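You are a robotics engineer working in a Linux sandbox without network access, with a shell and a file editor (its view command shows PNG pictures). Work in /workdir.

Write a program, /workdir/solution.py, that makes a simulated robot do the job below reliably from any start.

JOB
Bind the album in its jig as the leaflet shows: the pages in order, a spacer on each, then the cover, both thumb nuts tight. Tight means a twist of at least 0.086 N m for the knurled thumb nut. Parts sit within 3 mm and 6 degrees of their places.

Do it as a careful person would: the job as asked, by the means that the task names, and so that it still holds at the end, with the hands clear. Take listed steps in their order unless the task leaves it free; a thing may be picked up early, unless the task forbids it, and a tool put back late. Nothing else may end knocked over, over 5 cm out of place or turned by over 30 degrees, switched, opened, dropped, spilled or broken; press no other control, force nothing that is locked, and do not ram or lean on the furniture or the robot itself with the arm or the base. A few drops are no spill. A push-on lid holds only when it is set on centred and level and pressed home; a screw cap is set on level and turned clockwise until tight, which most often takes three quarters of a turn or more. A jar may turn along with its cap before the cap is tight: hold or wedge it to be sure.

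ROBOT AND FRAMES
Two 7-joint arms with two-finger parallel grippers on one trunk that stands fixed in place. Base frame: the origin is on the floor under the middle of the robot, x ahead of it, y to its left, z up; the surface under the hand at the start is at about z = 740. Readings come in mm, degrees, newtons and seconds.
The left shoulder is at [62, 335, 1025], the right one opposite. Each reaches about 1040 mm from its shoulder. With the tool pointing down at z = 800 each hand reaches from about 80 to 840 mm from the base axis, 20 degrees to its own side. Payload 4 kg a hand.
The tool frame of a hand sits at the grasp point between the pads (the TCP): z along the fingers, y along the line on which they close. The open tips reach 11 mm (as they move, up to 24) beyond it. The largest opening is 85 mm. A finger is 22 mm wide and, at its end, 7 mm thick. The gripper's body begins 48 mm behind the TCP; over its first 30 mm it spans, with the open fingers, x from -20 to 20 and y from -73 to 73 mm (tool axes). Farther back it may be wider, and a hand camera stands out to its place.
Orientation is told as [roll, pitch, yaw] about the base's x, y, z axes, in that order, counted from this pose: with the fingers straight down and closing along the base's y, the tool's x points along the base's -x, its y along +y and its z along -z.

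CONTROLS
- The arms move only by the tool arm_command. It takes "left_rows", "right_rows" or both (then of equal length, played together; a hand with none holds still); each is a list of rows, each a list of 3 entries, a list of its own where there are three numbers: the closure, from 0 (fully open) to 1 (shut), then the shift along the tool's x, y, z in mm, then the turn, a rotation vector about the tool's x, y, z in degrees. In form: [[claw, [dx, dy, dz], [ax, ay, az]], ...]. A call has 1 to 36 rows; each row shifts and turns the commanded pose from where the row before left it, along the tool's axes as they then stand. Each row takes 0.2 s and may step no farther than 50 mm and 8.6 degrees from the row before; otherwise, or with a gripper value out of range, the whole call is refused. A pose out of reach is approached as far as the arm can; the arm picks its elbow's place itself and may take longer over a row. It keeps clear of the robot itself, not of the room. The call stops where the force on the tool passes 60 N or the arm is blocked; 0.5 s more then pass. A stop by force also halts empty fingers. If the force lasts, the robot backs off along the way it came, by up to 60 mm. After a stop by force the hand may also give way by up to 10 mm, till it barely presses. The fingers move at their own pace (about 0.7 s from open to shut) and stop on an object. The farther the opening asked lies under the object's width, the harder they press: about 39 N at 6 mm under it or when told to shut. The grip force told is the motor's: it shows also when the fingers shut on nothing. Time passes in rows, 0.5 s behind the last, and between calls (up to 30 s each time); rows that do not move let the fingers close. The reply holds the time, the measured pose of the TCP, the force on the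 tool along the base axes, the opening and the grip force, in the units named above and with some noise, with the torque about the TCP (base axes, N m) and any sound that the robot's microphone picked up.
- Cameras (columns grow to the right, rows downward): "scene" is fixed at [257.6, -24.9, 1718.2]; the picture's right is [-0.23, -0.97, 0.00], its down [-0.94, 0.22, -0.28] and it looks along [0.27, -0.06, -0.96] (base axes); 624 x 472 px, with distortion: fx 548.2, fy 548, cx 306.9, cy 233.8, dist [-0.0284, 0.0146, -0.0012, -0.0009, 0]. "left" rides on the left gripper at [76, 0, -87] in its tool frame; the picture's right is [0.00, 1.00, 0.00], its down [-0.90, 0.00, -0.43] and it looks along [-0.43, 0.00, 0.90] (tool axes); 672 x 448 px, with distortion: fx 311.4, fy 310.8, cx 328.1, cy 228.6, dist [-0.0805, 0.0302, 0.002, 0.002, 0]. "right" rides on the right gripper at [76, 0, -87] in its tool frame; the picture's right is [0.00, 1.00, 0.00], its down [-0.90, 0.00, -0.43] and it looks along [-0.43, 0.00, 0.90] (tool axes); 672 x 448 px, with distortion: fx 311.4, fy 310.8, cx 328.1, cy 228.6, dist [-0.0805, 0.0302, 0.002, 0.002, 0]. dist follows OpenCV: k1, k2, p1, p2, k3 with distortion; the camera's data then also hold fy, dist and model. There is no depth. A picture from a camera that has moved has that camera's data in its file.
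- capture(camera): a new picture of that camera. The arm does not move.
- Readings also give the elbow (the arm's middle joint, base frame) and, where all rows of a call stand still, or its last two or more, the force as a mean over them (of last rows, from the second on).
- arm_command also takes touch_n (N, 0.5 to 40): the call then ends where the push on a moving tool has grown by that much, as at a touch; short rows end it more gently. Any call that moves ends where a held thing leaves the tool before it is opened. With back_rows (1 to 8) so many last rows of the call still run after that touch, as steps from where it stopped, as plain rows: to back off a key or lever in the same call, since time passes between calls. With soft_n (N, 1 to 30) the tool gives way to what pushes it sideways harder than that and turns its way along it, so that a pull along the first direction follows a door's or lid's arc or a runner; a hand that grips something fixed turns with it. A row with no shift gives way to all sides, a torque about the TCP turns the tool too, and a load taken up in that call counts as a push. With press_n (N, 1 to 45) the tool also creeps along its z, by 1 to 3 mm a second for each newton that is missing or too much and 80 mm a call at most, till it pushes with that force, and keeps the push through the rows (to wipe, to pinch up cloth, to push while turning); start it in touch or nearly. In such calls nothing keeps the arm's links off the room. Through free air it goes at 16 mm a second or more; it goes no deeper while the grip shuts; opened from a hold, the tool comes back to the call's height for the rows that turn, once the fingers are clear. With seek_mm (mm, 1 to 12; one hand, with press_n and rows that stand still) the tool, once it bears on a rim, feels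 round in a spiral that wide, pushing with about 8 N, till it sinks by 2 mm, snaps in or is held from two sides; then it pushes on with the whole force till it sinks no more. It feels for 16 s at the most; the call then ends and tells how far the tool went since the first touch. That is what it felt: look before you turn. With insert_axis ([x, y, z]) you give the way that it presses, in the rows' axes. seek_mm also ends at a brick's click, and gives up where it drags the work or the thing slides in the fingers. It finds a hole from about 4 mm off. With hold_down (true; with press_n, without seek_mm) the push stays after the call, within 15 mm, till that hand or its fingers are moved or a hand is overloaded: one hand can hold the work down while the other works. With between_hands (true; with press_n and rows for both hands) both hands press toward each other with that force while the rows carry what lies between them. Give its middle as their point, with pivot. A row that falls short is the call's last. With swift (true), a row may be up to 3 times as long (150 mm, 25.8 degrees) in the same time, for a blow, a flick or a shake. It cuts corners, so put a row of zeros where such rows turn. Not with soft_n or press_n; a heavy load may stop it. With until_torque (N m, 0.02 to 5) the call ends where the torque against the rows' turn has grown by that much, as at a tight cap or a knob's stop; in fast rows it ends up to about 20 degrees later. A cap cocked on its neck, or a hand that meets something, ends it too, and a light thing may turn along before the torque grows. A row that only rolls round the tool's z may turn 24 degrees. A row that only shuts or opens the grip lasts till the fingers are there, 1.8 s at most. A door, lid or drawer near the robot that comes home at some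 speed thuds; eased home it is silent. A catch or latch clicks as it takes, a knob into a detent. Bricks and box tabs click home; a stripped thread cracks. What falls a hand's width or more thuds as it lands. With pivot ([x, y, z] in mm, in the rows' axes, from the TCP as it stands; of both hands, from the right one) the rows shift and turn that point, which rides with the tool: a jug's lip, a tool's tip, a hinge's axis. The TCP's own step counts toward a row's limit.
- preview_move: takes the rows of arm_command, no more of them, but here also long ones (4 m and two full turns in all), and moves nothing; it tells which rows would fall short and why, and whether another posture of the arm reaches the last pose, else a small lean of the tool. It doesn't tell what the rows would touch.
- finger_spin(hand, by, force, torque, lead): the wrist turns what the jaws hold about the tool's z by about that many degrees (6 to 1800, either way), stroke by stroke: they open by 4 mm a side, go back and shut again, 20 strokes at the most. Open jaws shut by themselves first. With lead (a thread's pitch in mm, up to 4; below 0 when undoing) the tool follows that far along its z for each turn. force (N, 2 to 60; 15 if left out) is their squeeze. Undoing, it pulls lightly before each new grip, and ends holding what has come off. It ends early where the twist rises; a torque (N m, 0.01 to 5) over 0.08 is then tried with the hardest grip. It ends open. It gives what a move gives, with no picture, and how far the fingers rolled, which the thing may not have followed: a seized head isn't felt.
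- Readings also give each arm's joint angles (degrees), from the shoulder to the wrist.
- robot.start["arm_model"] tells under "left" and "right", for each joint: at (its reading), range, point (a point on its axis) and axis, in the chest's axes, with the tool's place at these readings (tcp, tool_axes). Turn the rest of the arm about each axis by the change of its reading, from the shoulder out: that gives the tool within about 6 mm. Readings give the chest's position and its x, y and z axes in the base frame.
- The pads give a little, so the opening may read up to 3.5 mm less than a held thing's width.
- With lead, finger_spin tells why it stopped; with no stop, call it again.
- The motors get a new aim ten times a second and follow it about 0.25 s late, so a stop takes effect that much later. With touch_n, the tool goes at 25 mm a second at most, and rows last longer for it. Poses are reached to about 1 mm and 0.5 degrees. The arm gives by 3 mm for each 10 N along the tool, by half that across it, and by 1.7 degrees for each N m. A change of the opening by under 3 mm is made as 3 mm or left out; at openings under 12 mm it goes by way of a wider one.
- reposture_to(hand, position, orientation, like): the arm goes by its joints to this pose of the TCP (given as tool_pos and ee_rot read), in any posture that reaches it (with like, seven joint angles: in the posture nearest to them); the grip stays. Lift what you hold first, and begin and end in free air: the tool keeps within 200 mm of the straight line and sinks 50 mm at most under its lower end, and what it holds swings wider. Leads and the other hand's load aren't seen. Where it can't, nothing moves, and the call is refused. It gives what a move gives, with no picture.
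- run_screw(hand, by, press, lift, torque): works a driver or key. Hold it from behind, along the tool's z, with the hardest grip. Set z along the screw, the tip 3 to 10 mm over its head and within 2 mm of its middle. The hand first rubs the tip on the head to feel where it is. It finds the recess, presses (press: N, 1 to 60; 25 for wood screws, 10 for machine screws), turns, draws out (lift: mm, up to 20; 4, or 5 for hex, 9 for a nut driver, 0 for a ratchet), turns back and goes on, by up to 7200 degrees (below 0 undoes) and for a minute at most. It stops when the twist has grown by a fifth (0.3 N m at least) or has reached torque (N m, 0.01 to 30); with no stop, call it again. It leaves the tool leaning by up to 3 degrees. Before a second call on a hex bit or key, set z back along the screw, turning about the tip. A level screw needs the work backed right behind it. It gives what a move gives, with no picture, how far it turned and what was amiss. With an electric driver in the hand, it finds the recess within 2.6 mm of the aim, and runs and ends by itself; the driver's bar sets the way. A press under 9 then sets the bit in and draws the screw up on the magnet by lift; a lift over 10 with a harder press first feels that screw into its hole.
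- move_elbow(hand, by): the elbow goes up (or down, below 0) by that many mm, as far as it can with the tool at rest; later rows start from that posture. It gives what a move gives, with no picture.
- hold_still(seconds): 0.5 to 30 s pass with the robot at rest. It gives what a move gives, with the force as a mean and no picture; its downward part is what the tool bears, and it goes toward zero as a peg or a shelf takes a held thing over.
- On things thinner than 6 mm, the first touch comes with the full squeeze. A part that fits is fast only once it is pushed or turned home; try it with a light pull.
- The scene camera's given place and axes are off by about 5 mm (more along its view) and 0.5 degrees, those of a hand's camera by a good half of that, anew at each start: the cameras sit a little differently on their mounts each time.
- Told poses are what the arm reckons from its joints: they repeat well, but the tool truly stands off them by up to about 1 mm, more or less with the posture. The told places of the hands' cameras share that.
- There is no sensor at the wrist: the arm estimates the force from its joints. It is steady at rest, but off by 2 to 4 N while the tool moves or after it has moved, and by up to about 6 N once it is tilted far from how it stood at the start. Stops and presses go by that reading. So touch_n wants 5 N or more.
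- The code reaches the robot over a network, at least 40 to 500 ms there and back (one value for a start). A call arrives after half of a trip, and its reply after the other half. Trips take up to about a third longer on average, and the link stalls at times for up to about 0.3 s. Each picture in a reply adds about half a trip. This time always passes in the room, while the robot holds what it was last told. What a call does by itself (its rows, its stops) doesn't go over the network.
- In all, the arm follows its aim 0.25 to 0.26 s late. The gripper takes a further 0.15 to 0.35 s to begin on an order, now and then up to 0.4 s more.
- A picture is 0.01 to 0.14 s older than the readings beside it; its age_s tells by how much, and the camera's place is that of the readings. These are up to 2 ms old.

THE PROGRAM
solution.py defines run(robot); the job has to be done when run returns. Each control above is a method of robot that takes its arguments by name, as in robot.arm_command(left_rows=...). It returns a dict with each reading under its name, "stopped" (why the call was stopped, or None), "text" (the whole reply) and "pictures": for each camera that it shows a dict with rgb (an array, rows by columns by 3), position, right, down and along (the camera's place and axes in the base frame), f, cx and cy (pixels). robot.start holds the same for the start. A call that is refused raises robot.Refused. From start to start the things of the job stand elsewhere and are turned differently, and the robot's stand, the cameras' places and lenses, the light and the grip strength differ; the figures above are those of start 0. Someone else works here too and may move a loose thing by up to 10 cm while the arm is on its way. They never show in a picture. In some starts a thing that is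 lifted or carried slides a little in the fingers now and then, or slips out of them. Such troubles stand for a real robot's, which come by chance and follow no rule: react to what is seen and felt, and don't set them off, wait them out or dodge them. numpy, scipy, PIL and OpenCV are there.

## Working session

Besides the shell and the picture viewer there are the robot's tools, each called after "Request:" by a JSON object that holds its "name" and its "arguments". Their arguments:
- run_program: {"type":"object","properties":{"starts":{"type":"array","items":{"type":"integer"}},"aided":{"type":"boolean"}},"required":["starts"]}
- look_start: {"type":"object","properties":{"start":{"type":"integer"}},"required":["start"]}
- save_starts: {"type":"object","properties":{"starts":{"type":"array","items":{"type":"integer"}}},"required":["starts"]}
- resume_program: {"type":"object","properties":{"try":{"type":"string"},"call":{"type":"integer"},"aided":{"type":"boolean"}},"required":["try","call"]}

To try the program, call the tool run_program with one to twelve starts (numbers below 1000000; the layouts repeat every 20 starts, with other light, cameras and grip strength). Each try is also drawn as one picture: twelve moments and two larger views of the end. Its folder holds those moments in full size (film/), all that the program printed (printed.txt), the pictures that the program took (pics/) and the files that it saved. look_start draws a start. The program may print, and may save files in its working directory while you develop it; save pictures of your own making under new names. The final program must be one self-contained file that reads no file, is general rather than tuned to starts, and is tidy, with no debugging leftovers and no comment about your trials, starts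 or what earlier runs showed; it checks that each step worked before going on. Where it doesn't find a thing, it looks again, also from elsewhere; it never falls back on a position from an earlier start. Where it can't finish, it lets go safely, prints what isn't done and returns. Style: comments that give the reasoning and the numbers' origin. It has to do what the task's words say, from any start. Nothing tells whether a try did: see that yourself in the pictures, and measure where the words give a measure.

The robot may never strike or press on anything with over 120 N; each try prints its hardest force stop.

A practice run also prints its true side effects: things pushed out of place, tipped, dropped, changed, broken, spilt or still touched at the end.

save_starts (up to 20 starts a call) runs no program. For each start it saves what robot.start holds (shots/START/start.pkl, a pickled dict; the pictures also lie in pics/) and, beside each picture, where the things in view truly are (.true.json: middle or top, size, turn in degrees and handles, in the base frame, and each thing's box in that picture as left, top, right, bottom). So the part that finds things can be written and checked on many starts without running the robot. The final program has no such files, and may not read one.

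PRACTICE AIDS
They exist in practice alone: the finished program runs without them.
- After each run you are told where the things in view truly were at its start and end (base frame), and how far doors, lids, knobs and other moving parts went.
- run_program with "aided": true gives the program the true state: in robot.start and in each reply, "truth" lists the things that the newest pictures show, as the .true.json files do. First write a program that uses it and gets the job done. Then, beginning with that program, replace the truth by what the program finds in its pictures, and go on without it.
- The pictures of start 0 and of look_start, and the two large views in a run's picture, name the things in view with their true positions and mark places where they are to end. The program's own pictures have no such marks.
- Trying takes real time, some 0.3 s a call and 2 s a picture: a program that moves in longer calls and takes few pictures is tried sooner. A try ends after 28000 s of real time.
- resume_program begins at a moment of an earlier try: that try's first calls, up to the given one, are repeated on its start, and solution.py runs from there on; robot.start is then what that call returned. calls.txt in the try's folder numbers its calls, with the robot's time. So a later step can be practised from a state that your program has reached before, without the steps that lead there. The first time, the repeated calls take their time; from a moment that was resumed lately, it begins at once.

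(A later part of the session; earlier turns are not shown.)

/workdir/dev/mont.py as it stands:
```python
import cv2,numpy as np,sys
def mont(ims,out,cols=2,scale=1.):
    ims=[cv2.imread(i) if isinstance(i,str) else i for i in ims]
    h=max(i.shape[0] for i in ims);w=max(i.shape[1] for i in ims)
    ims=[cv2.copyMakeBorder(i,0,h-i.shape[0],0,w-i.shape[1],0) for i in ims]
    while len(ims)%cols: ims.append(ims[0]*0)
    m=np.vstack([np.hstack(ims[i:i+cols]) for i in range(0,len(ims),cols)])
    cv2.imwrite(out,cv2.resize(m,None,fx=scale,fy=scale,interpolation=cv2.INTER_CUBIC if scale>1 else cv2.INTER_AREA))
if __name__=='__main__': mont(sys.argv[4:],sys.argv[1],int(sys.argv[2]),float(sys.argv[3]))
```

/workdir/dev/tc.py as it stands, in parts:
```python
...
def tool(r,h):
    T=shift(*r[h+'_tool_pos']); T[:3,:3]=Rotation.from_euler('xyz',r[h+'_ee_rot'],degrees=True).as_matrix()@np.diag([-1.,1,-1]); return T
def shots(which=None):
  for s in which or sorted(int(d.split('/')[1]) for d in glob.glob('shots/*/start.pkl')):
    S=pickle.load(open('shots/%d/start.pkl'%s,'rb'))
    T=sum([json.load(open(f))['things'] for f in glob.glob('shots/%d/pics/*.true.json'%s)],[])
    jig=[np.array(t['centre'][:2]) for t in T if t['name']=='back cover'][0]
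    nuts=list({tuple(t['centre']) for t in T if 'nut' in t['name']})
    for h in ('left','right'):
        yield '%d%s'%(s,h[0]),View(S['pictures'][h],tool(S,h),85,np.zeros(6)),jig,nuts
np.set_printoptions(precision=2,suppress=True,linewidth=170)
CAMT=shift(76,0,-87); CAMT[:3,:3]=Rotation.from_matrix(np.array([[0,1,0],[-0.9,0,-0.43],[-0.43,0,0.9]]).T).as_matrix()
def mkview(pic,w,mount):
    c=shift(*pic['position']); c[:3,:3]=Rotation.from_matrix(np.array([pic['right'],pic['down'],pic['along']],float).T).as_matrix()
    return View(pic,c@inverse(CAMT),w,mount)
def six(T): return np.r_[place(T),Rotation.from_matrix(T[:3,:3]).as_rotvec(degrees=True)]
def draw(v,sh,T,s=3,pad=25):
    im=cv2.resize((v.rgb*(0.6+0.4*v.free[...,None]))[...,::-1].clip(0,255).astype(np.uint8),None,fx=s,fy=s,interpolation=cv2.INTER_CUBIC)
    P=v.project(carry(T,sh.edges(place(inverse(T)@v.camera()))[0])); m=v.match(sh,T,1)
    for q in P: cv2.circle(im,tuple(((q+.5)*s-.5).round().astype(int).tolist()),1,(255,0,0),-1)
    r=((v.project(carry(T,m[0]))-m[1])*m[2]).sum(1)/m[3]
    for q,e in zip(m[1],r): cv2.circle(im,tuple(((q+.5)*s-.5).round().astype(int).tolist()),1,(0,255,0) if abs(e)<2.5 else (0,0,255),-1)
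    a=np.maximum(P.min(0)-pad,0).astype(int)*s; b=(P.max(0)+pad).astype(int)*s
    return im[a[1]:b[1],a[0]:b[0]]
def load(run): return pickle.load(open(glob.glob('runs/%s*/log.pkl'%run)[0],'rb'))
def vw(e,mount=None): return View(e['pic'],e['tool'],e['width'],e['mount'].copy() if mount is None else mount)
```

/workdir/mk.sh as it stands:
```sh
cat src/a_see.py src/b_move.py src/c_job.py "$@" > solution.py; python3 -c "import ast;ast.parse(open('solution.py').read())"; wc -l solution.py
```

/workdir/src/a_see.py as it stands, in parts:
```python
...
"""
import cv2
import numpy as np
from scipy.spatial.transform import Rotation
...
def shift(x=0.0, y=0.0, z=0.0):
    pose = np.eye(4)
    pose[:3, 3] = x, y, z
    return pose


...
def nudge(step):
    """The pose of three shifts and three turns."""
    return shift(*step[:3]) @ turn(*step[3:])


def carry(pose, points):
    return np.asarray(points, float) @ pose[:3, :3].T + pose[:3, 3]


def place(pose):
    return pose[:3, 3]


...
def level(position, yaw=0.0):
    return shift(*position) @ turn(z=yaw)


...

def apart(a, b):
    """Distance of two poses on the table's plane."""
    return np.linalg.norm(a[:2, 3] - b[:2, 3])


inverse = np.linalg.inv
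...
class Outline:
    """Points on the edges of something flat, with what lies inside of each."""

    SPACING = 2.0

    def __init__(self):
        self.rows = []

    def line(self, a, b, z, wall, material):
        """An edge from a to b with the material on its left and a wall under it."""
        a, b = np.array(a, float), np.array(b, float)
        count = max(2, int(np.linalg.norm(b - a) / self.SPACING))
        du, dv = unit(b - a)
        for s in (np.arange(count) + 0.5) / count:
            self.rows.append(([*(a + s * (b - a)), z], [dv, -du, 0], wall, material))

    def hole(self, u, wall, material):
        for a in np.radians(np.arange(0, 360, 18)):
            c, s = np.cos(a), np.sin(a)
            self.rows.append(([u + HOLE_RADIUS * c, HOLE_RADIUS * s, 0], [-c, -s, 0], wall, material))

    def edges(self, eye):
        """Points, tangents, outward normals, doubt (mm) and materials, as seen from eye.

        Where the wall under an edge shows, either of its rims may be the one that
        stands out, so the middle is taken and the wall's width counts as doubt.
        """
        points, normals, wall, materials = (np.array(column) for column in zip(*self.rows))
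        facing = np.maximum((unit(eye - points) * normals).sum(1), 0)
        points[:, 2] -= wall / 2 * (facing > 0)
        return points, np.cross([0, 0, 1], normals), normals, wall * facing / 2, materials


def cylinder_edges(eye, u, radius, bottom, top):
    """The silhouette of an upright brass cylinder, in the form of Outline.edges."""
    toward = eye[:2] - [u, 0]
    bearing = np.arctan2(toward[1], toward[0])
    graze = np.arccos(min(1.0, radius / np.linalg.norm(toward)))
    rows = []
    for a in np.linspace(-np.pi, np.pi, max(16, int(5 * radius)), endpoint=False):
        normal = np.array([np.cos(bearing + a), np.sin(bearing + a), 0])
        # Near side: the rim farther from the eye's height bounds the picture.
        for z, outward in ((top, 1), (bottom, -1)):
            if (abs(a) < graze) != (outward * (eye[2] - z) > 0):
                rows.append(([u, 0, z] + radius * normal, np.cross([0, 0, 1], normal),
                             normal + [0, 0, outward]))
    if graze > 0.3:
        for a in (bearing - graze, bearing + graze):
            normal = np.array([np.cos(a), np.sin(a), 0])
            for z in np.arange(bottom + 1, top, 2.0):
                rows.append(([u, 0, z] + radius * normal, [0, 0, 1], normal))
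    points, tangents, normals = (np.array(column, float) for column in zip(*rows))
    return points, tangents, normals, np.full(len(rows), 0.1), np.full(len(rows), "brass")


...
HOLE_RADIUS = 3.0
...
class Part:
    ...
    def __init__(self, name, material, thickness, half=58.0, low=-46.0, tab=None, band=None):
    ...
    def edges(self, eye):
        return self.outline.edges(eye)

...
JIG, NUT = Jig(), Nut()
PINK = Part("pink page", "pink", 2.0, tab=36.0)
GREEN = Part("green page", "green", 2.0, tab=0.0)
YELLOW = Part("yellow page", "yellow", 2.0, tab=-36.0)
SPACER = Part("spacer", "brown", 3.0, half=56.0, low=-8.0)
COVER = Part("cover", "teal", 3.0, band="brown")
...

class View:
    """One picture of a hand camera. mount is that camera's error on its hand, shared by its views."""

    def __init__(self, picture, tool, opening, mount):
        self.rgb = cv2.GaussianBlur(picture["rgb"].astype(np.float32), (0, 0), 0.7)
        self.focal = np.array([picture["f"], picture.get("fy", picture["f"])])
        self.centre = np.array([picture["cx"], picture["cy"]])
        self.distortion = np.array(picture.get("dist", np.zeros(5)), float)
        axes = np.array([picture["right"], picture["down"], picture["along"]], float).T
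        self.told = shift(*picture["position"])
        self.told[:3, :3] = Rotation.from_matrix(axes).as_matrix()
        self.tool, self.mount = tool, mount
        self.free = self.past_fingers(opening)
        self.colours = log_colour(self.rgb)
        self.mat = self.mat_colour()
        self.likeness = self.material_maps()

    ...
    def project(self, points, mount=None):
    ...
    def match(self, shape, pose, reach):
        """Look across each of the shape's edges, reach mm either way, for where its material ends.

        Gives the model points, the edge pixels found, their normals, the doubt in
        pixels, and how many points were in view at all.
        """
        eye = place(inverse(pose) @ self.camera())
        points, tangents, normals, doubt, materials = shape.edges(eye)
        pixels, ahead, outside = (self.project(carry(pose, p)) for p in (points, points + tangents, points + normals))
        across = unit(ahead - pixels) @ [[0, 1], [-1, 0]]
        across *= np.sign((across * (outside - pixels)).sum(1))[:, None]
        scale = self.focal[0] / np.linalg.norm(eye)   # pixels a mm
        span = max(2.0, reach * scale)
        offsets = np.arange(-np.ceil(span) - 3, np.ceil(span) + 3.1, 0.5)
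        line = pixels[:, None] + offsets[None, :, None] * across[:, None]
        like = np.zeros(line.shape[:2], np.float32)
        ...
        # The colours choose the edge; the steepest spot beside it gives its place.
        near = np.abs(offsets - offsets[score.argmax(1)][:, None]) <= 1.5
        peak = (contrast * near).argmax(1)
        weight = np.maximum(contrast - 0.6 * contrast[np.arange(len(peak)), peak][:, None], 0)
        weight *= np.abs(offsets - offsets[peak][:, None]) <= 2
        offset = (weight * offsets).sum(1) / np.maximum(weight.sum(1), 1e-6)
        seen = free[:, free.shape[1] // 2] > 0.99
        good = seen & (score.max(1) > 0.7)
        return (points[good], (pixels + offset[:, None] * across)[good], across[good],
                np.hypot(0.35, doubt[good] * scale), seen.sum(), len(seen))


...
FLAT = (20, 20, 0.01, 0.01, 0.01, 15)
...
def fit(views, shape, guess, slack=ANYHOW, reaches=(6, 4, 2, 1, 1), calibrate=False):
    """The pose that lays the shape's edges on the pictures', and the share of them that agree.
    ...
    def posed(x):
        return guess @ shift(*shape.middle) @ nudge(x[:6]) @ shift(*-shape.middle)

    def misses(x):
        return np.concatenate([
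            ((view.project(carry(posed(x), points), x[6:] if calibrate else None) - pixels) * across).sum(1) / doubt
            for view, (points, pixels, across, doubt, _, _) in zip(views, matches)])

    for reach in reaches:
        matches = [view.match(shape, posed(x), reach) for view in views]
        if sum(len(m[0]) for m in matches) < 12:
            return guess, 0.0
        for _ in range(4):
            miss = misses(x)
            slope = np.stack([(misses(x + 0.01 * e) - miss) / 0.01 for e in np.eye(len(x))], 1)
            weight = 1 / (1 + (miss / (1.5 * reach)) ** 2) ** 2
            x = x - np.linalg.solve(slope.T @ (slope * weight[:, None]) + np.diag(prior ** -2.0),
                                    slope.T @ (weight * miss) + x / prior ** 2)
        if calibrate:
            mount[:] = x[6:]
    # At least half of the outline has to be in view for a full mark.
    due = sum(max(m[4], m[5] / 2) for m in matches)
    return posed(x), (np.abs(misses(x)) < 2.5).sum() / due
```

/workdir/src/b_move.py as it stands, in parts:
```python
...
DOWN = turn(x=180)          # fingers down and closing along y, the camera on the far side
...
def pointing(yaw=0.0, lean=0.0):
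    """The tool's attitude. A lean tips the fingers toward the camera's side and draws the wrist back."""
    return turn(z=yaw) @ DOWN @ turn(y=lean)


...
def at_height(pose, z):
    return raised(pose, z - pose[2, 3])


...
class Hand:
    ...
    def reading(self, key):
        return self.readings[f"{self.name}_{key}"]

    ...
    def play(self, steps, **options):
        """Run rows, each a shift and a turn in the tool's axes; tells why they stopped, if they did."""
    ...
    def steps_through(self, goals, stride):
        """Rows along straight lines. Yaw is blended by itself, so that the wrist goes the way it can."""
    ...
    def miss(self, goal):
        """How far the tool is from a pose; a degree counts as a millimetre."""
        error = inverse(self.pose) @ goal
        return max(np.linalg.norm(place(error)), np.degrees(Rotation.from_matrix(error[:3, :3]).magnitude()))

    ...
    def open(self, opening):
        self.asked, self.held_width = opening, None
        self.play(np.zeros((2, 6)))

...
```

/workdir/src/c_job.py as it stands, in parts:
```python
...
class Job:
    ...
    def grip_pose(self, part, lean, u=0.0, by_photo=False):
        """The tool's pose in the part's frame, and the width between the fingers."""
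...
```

```bash
cd /workdir && grep -n -E " (19[89]|20[0-7])\.[0-9] s" runs/016_start20/calls.txt; cat > dev/e10.py <<'EOF'

np.set_printoptions(precision=1, suppress=True, linewidth=200)
def six(T): return np.r_[place(T), Rotation.from_matrix(T[:3, :3]).as_rotvec(degrees=True)]
def run(robot):
    R = dict(robot.start)
    r = robot.hold_still(seconds=0.5); R.update(r)
    h = Hand(robot, 'right', R)
    job = Job.__new__(Job)
    g = level((521.31, 268.55, 759.63)) @ job.grip_pose(SPACER, 20)[0]
    g = at_height(g, max(g[2,3]+55, 785.6+45))
    print(six(h.pose), h.reading('joint angles'), six(g))
    h.play(h.steps_through([g], 45.)); print(h.miss(g), six(h.pose), h.reading('joint angles')); print(R['text'][:300])
    for i in range(3):
        h.play(np.zeros((2,6))); print(h.miss(g), six(h.pose), h.reading('joint angles'))
    h.play(h.steps_through([g], 45.)); print('again', h.miss(g), six(h.pose), h.reading('joint angles'))
    # out of reach, then back
    far = shift(100,150,0) @ g
    h.play(h.steps_through([far], 45.)); print('far', h.miss(far), six(h.pose), h.reading('joint angles')); print(R['text'][:400])
    b = shift(-100,-200,50) @ g
    h.play(h.steps_through([b], 45.)); print('back', h.miss(b), six(h.pose), six(b), h.reading('joint angles'))
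    h.play(h.steps_through([b], 45.)); print('back2', h.miss(b), six(h.pose), h.reading('joint angles'))
    for x in (335, 535):
      for y in (-300, -100, 50):
        a = shift(x, y, 860) @ DOWN
        h.play(h.steps_through([a], 45.))
        for yaw in (-90, 90):
            goal = shift(x, y, 770) @ pointing(yaw, 55)
            st = h.steps_through([shift(x,y,860) @ pointing(yaw), goal], 45.)
            rows = [[0., [float(v) for v in s[:3]], [float(v) for v in s[3:]]] for s in st]
            p = robot.preview_move(right_rows=rows)
            print(x, y, yaw, p['text'][:260].replace('\n',' '))
EOF
sh mk.sh dev/e10.py
```

```text
120:120 200.0 s arm_command
121:121 200.3 s capture
122:122 204.6 s arm_command
123:123 205.7 s arm_command
124:124 206.6 s arm_command
1169 solution.py
```

Request:
{"name": "resume_program", "arguments": {"try": "016_start20", "call": 121}}

```text
start 20: the program ran to its end; ended at 232 s after 27 calls; force stops 0; side effects: none; picture: runs/017_start20/film.png
truly, at the start (base frame, mm): pink album page middle [520.0, -302.0, 760.0], turned -88.0 degrees; spacer strip middle [520.0, 117.0, 759.0], turned -90.0 degrees; green album page middle [520.0, 191.0, 760.0], turned -92.0 degrees; spacer strip middle [520.0, 270.0, 759.0], turned -90.0 degrees; yellow album page middle [520.0, 44.0, 760.0], turned -89.0 degrees; spacer strip middle [520.0, -378.0, 759.0], turned -90.0 degrees; front cover middle [520.0, -205.0, 759.0], turned -91.0 degrees; knurled thumb nut middle [380.0, 63.0, 754.0], turned 29.0 degrees; knurled thumb nut middle [434.0, -274.0, 754.0], turned 7.0 degrees; back cover middle [520.0, -80.0, 771.0], turned -90.0 degrees; album project board middle [480.0, -80.0, 750.0], turned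 -90.0 degrees
truly, at the end (base frame, mm): pink album page middle [520.0, -84.0, 762.0], turned -90.0 degrees; spacer strip middle [519.0, -61.0, 768.0], turned -90.0 degrees; green album page middle [519.0, -84.0, 767.0], turned -90.0 degrees; spacer strip middle [520.0, 270.0, 759.0], turned -90.0 degrees; yellow album page middle [520.0, -83.0, 772.0], turned -90.0 degrees; spacer strip middle [519.0, -60.0, 763.0], turned -90.0 degrees; front cover middle [520.0, -205.0, 759.0], turned -91.0 degrees; knurled thumb nut middle [380.0, 63.0, 754.0], turned 29.0 degrees; knurled thumb nut middle [434.0, -274.0, 754.0], turned 7.0 degrees; back cover middle [520.0, -79.0, 771.0], turned -90.0 degrees; album project board middle [480.0, -80.0, 750.0], turned -90.0 degrees; album leaflet middle [822.0, -41.0, 873.0], turned -82.0 degrees
[ 520.3 -377.2  831.6 -179.8   -0.    -0.5] [-28.7, 41.0, -35.4, 99.8, 30.1, 48.7, -20.3] [515.9 268.6 834.2 177.3   0.   31.3]
2.345102313130787 [517.4 268.6 832.4 177.   -0.4  30.7] [54.8, 68.8, -19.2, 33.3, 37.2, 72.4, -70.4]
t: 205.5
left_tool_pos: [329.6, 479.3, 1049.9]
left_ee_rot: [0.0, 0.0, -179.7]
left_ft_force: [1.4, -0.3, 0.2]
left_moment: [0.01, 0.2, 0.01]
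left_width: 85.0
left_grip_force: 0.0
left_joint angles: [-29.5, 0.8, -0.2, 105.1, 0.0, 74.1, 29.0]
left_elbow: [62.0, 337.8, 1446.1]
right_tool_pos: [517.4, 
2.007517891008571 [517.4 268.8 832.9 177.2  -0.3  30.9] [54.7, 68.5, -19.3, 34.0, 37.3, 71.8, -70.6]
2.0630083465623787 [517.4 268.7 832.8 177.2  -0.3  30.9] [54.7, 68.5, -19.3, 34.0, 37.3, 71.8, -70.6]
2.0630083465623787 [517.4 268.7 832.8 177.2  -0.3  30.9] [54.7, 68.5, -19.3, 34.0, 37.3, 71.8, -70.6]
again 0.6860974924253584 [516.  269.2 834.  177.3   0.4  30.9] [54.7, 68.2, -19.4, 34.6, 37.3, 71.5, -70.3]
far 144.44926713963912 [ 535.4  298.6  832.9 -177.1   -0.3  -31.2] [59.1, 81.5, -19.0, 2.6, 36.0, 85.7, -59.4]
t: 211.5
left_tool_pos: [329.6, 479.4, 1049.9]
left_ee_rot: [0.1, 0.0, -179.7]
left_ft_force: [1.7, -0.8, -0.2]
left_moment: [0.07, 0.26, 0.07]
left_width: 85.0
left_grip_force: 0.1
left_joint angles: [-29.5, 0.8, -0.2, 105.1, -0.1, 74.1, 29.0]
left_elbow: [63.0, 337.8, 1446.1]
right_tool_pos: [535.4, 298.6, 832.9]
right_ee_rot: [-0.1, 20.0, -179.8]
right_ft_force: [-0.5, 1.2, 0.1]
right_moment: [
back 0.8930611688139135 [ 415.4   69.1  884.7 -177.1    0.3  -31.1] [415.9  68.6 884.2 177.3   0.   31.3] [47.7, 34.2, -15.3, 96.5, 37.0, 45.8, -85.1]
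back2 0.41459338660036754 [415.9  68.2 884.4 176.9  -0.1  31.5] [48.1, 34.4, -15.1, 96.3, 37.3, 46.2, -85.3]
335 -300 -90 every row is in reach
335 -300 90 every row is in reach
335 -100 -90 every row is in reach
335 -100 90 every row is in reach
335 50 -90 every row is in reach
335 50 90 every row is in reach
535 -300 -90 every row is in reach
535 -300 90 every row is in reach
535 -100 -90 every row is in reach
535 -100 90 every row is in reach
535 50 -90 right hand would fall short: row 16, 17, 18 (row 16: joint 4, 6 at its end (1 is at the shoulder); short by 5.0 mm and 3.0 degrees; no clear posture reaches the last pose from here; it does with the tool turned by [21.0, -12.0, 17.0] degrees about the base axe
535 50 90 every row is in reach
```

```bash
cd /workdir && cp -r src dev/src_016 && python3 - <<'EOF'
import re
p='src/a_see.py'; s=open(p).read()
def rep(a,b,n=1):
    global s
    assert s.count(a)>=1,a
    s=s.replace(a,b) if n==0 else s.replace(a,b,n)
rep('''def apart(a, b):''','''def half_turn(angle):
    """The same direction, counted from -180 to 180."""
    return (angle + 180) % 360 - 180


def apart(a, b):''')
rep('''    """Points on the edges of something flat, with what lies inside of each."""
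''','''    """Points on the edges of something flat, with what lies inside of each.

    An edge weighs by the root of its length, so that two long edges alone (a rail)
    do not pass for a strip with ends and holes.
    """
''')
rep("[dv, -du, 0], wall, material))","[dv, -du, 0], wall, material, count ** -0.5))")
rep('''        for a in np.radians(np.arange(0, 360, 18)):
            c, s = np.cos(a), np.sin(a)
            self.rows.append(([u + HOLE_RADIUS * c, HOLE_RADIUS * s, 0], [-c, -s, 0], wall, material))''',
'''        count = 20
        for a in np.arange(count) * 2 * np.pi / count:
            c, s = np.cos(a), np.sin(a)
            self.rows.append(([u + HOLE_RADIUS * c, HOLE_RADIUS * s, 0], [-c, -s, 0], wall, material, count ** -0.5))''')
rep("doubt (mm) and materials, as seen from eye.","doubt (mm), materials and weights, as seen from eye.")
rep("points, normals, wall, materials = (np","points, normals, wall, materials, weights = (np")
rep("wall * facing / 2, materials\n","wall * facing / 2, materials, weights\n")
rep('''    return points, tangents, normals, np.full(len(rows), 0.1), np.full(len(rows), "brass")''',
'''    return (points, tangents, normals, *(np.full(len(rows), value) for value in (0.1, "brass", len(rows) ** -0.5)))''')
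rep('''class View:
''','''def camera_pose(picture):
    pose = shift(*picture["position"])
    axes = np.array([picture["right"], picture["down"], picture["along"]], float).T
    pose[:3, :3] = Rotation.from_matrix(axes).as_matrix()
    return pose


class View:
''')
rep("def __init__(self, picture, tool, opening, mount):","def __init__(self, picture, camera_in_tool, opening, mount):")
rep('''        axes = np.array([picture["right"], picture["down"], picture["along"]], float).T
        self.told = shift(*picture["position"])
        self.told[:3, :3] = Rotation.from_matrix(axes).as_matrix()
        self.tool, self.mount = tool, mount
''','''        self.told, self.mount = camera_pose(picture), mount
        self.tool = self.told @ inverse(camera_in_tool)
''')
rep('''        Gives the model points, the edge pixels found, their normals, the doubt in
        pixels, and how many points were in view at all.
''','''        Gives the model points, the edge pixels found, their normals, their doubt in
        pixels, their weights, and the weight that a perfect match would have.
''')
rep("doubt, materials = shape.edges(eye)","doubt, materials, weights = shape.edges(eye)")
rep('''        return (points[good], (pixels + offset[:, None] * across)[good], across[good],
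                np.hypot(0.35, doubt[good] * scale), seen.sum(), len(seen))
''','''        # At least half of the outline has to be in view for a full mark.
        return Match(points[good], (pixels + offset[:, None] * across)[good], across[good],
                     np.hypot(0.35, doubt[good] * scale), weights[good], max(weights[seen].sum(), weights.sum() / 2))
''')
rep('''def camera_pose(picture):''','''Match = namedtuple("Match", "points pixels across doubt weights due")


def camera_pose(picture):''')
rep("import cv2\n","from collections import namedtuple\n\nimport cv2\n")
rep('''            ((view.project(carry(posed(x), points), x[6:] if calibrate else None) - pixels) * across).sum(1) / doubt
            for view, (points, pixels, across, doubt, _, _) in zip(views, matches)])''',
'''            ((view.project(carry(posed(x), m.points), x[6:] if calibrate else None) - m.pixels) * m.across).sum(1) / m.doubt
            for view, m in zip(views, matches)])''')
rep("sum(len(m[0]) for m in matches)","sum(len(m.points) for m in matches)")
rep('''    # At least half of the outline has to be in view for a full mark.
    due = sum(max(m[4], m[5] / 2) for m in matches)
    return posed(x), (np.abs(misses(x)) < 2.5).sum() / due''','''    agreed = np.concatenate([m.weights for m in matches])[np.abs(misses(x)) < 2.5]
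    return posed(x), agreed.sum() / sum(m.due for m in matches)''')
open(p,'w').write(s)

p='dev/tc.py'; s=open(p).read()
rep("View(S['pictures'][h],tool(S,h),85,np.zeros(6))","View(S['pictures'][h],CAMT,85,np.zeros(6))")
rep('''    c=shift(*pic['position']); c[:3,:3]=Rotation.from_matrix(np.array([pic['right'],pic['down'],pic['along']],float).T).as_matrix()
    return View(pic,c@inverse(CAMT),w,mount)''',"    return View(pic,CAMT,w,mount)")
rep("View(e['pic'],e['tool'],","View(e['pic'],e.get('cit',CAMT),")
open(p,'w').write(s)
EOF
python3 - <<'EOF'
import pickle,glob,sys
sys.path.insert(0,'/workdir/dev'); import os; os.chdir('/workdir')
from tc import *
for f in sorted(glob.glob('shots/*/start.pkl'))[:12]:
    S=pickle.load(open(f,'rb'))
    print(f,[six(inverse(tool(S,h))@camera_pose(S['pictures'][h])) for h in ('left','right')])
print(six(CAMT))
L=load('016')
for i,sh,g in ((10,SPACER,(493.46,-305.3,749.44,5.04,-14.25,-84.68)),(11,SPACER,(520.28,-377.75,761.2,0,0,0)),(13,SPACER,(519.88,-377.43,797.61,0,0,0)),(14,SPACER,(521.07,-59.98,796.6,0,0,0)),(15,SPACER,(520.1,-60.5,764.6,0,0,0)),(23,SPACER,(520.1,-60.5,769.6,0,0,0)),(36,SPACER,(520.1,-60.5,774.6,0,0,0)),(37,SPACER,(520.1,-60.5,774.6,0,0,0)),(9,PINK,(520.1,-60.5,761.6,0,0,0)),(19,GREEN,(520.1,-60.5,766.6,0,0,0)),(27,YELLOW,(520.1,-60.5,771.6,0,0,0)),(41,COVER,(520.1,-60.5,777.6,0,0,0)),(1,JIG,(520.1,-60.5,759.6,0,0,0))):
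    v=vw(L[i],L[10]['mount'])
    a=fit([v],sh,nudge(g),(20,20,20,3,15,15)); b=fit([v],sh,nudge(g),FLAT)
    print(i,sh.name,six(a[0]),'%.2f'%a[1],six(b[0]),'%.2f'%b[1])
EOF
```

```text
shots/0/start.pkl [array([ 76.  ,   0.03, -86.7 , -20.14, -19.91,  88.41]), array([ 75.95,   0.23, -86.83, -20.07, -19.9 ,  88.42])]
shots/1/start.pkl [array([ 76.7 ,   0.43, -86.2 , -19.95, -20.06,  88.42]), array([ 76.6 ,   0.4 , -86.8 , -19.97, -20.03,  88.41])]
shots/10/start.pkl [array([ 76.4 ,  -0.17, -86.3 , -19.98, -19.92,  88.37]), array([ 76.9 ,  -0.17, -86.9 , -20.02, -19.91,  88.37])]
shots/11/start.pkl [array([ 76.05,  -0.6 , -86.37, -19.93, -19.92,  88.36]), array([ 76.2 ,  -0.55, -87.1 , -19.88, -19.93,  88.34])]
shots/12/start.pkl [array([ 76.2 ,  -0.1 , -86.3 , -19.9 , -20.02,  88.41]), array([ 75.75,   0.43, -87.03, -19.82, -20.02,  88.39])]
shots/13/start.pkl [array([ 76.8 ,  -0.2 , -86.2 , -19.88, -19.99,  88.38]), array([ 76.85,  -0.07, -86.53, -19.9 , -19.97,  88.39])]
shots/14/start.pkl [array([ 76.7 ,  -0.2 , -86.4 , -20.1 , -20.02,  88.29]), array([ 76.8 ,  -0.22, -86.8 , -20.01, -20.03,  88.29])]
shots/15/start.pkl [array([ 76.1 ,   0.25, -86.2 , -20.01, -19.94,  88.34]), array([ 75.95,   0.2 , -86.73, -20.02, -20.  ,  88.3 ])]
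shots/16/start.pkl [array([ 76.5 ,   0.25, -85.9 , -19.98, -20.01,  88.49]), array([ 76.  ,   0.53, -86.9 , -20.  , -20.  ,  88.51])]
shots/17/start.pkl [array([ 76.4 ,   0.23, -86.7 , -20.02, -20.11,  88.32]), array([ 76.8 ,   0.35, -86.8 , -20.02, -20.1 ,  88.25])]
shots/18/start.pkl [array([ 76.7 ,  -0.1 , -86.3 , -19.98, -19.96,  88.5 ]), array([ 77.1 ,   0.25, -86.9 , -20.02, -19.97,  88.47])]
shots/19/start.pkl [array([ 76.2 ,  -0.2 , -86.3 , -19.99, -20.05,  88.42]), array([ 76.25,  -0.5 , -86.83, -19.9 , -20.02,  88.39])]
[ 76.     0.   -87.   -20.03 -20.03  88.37]
10 spacer [ 492.02 -305.71  747.25    4.52  -14.32  -84.37] 0.71 [ 493.38 -304.34  749.33    5.04  -14.25  -84.65] 0.69
11 spacer [ 520.28 -377.75  761.2     0.08    0.17   -0.07] 0.97 [ 520.24 -377.75  761.2     0.      0.     -0.05] 0.97
13 spacer [ 519.87 -377.44  797.57    0.71   -0.03   -0.04] 0.93 [ 519.89 -377.43  797.61    0.     -0.     -0.04] 0.93
14 spacer [521.09 -60.   796.55   1.19  -0.4   -0.02] 0.89 [521.33 -59.98 796.6    0.    -0.    -0.03] 0.88
15 spacer [520.66 -60.34 766.53   0.1   -1.23  -0.06] 0.73 [520.24 -60.28 764.6    0.     0.     0.02] 0.77
23 spacer [519.95 -60.85 773.07  -0.03  -0.87  -0.37] 0.77 [519.3  -60.91 769.6   -0.     0.    -0.43] 0.80
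36 spacer [521.53 -60.31 784.11  -0.99  -5.84   0.02] 0.78 [520.2  -60.76 774.6   -0.     0.     0.1 ] 0.70
37 spacer [520.36 -60.84 774.75   0.93   0.98   0.27] 0.79 [520.32 -60.88 774.6   -0.     0.     0.22] 0.71
9 pink page [521.06 -60.65 762.33   0.3   -0.64  -0.16] 0.93 [520.95 -60.66 761.6    0.    -0.    -0.24] 0.94
19 green page [519.76 -61.07 767.86   1.07   0.49  -0.02] 0.88 [519.7  -61.01 766.6    0.     0.     0.04] 0.87
27 yellow page [519.78 -59.76 772.11  -0.34  -0.44   0.03] 0.96 [519.72 -59.77 771.6   -0.     0.     0.02] 0.96
41 cover [520.36 -60.63 777.76   0.12   0.06   0.15] 0.92 [520.27 -60.63 777.6    0.     0.     0.15] 0.91
1 jig [520.36 -60.62 760.05  -0.11  -0.35  -0.06] 0.98 [520.3  -60.62 759.61  -0.    -0.01  -0.1 ] 0.96
```

```bash
cd /workdir && python3 - <<'EOF'
import pickle,glob,sys
sys.path.insert(0,'/workdir/dev'); import os; os.chdir('/workdir')
from tc import *
L=load('016')
A=np.array([six(inverse(e['tool'])@camera_pose(e['pic'])) for e in L]); print(np.median(A,0),A.std(0)); print(A[[7,13,17,21,25,34,39]])
ims=[]
for i,sh,g in ((10,SPACER,(493.46,-305.3,749.44,5.04,-14.25,-84.68)),(11,SPACER,(520.28,-377.75,761.2,0,0,0)),(15,SPACER,(520.1,-60.5,764.6,0,0,0)),(36,SPACER,(520.1,-60.5,774.6,0,0,0))):
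    v=vw(L[i],L[10]['mount'])
    a=fit([v],sh,nudge(g),FLAT)
    ims.append(draw(v,sh,a[0],s=3))
import inspect; print(inspect.getsource(mont))
H=max(i.shape[0] for i in ims); 
out=np.concatenate([cv2.copyMakeBorder(i,0,H-i.shape[0],0,4,cv2.BORDER_CONSTANT) for i in ims],1); print(out.shape)
cv2.imwrite('pics/sp.png',out)
EOF
ls runs/011_start1; ls runs/011_start1/pics | head
```

```text
[ 76.55  -0.35 -86.77 -20.03 -19.92  88.34] [0.31 0.36 0.33 0.1  0.09 0.07]
[[ 76.44  -0.08 -86.9  -20.02 -19.98  88.37]
 [ 76.6   -0.06 -87.07 -19.99 -19.96  88.27]
 [ 76.45   0.01 -86.23 -20.07 -19.96  88.34]
 [ 76.75  -0.49 -86.73 -20.03 -19.96  88.37]
 [ 76.36  -0.33 -86.6  -20.05 -19.87  88.31]
 [ 76.78  -0.45 -86.64 -20.06 -19.89  88.3 ]
 [ 76.41  -0.51 -86.17 -20.06 -19.93  88.38]]
def mont(ims,out,cols=2,scale=1.):
    ims=[cv2.imread(i) if isinstance(i,str) else i for i in ims]
    h=max(i.shape[0] for i in ims);w=max(i.shape[1] for i in ims)
    ims=[cv2.copyMakeBorder(i,0,h-i.shape[0],0,w-i.shape[1],0) for i in ims]
    while len(ims)%cols: ims.append(ims[0]*0)
    m=np.vstack([np.hstack(ims[i:i+cols]) for i in range(0,len(ims),cols)])
    cv2.imwrite(out,cv2.resize(m,None,fx=scale,fy=scale,interpolation=cv2.INTER_CUBIC if scale>1 else cv2.INTER_AREA))

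(708, 1996, 3)
calls.txt
film
film.png
pics
printed.txt
solution.py
000_left.json
000_left.png
000_right.json
000_right.png
000_scene.json
000_scene.png
006_right.json
006_right.png
016_right.json
016_right.png
```

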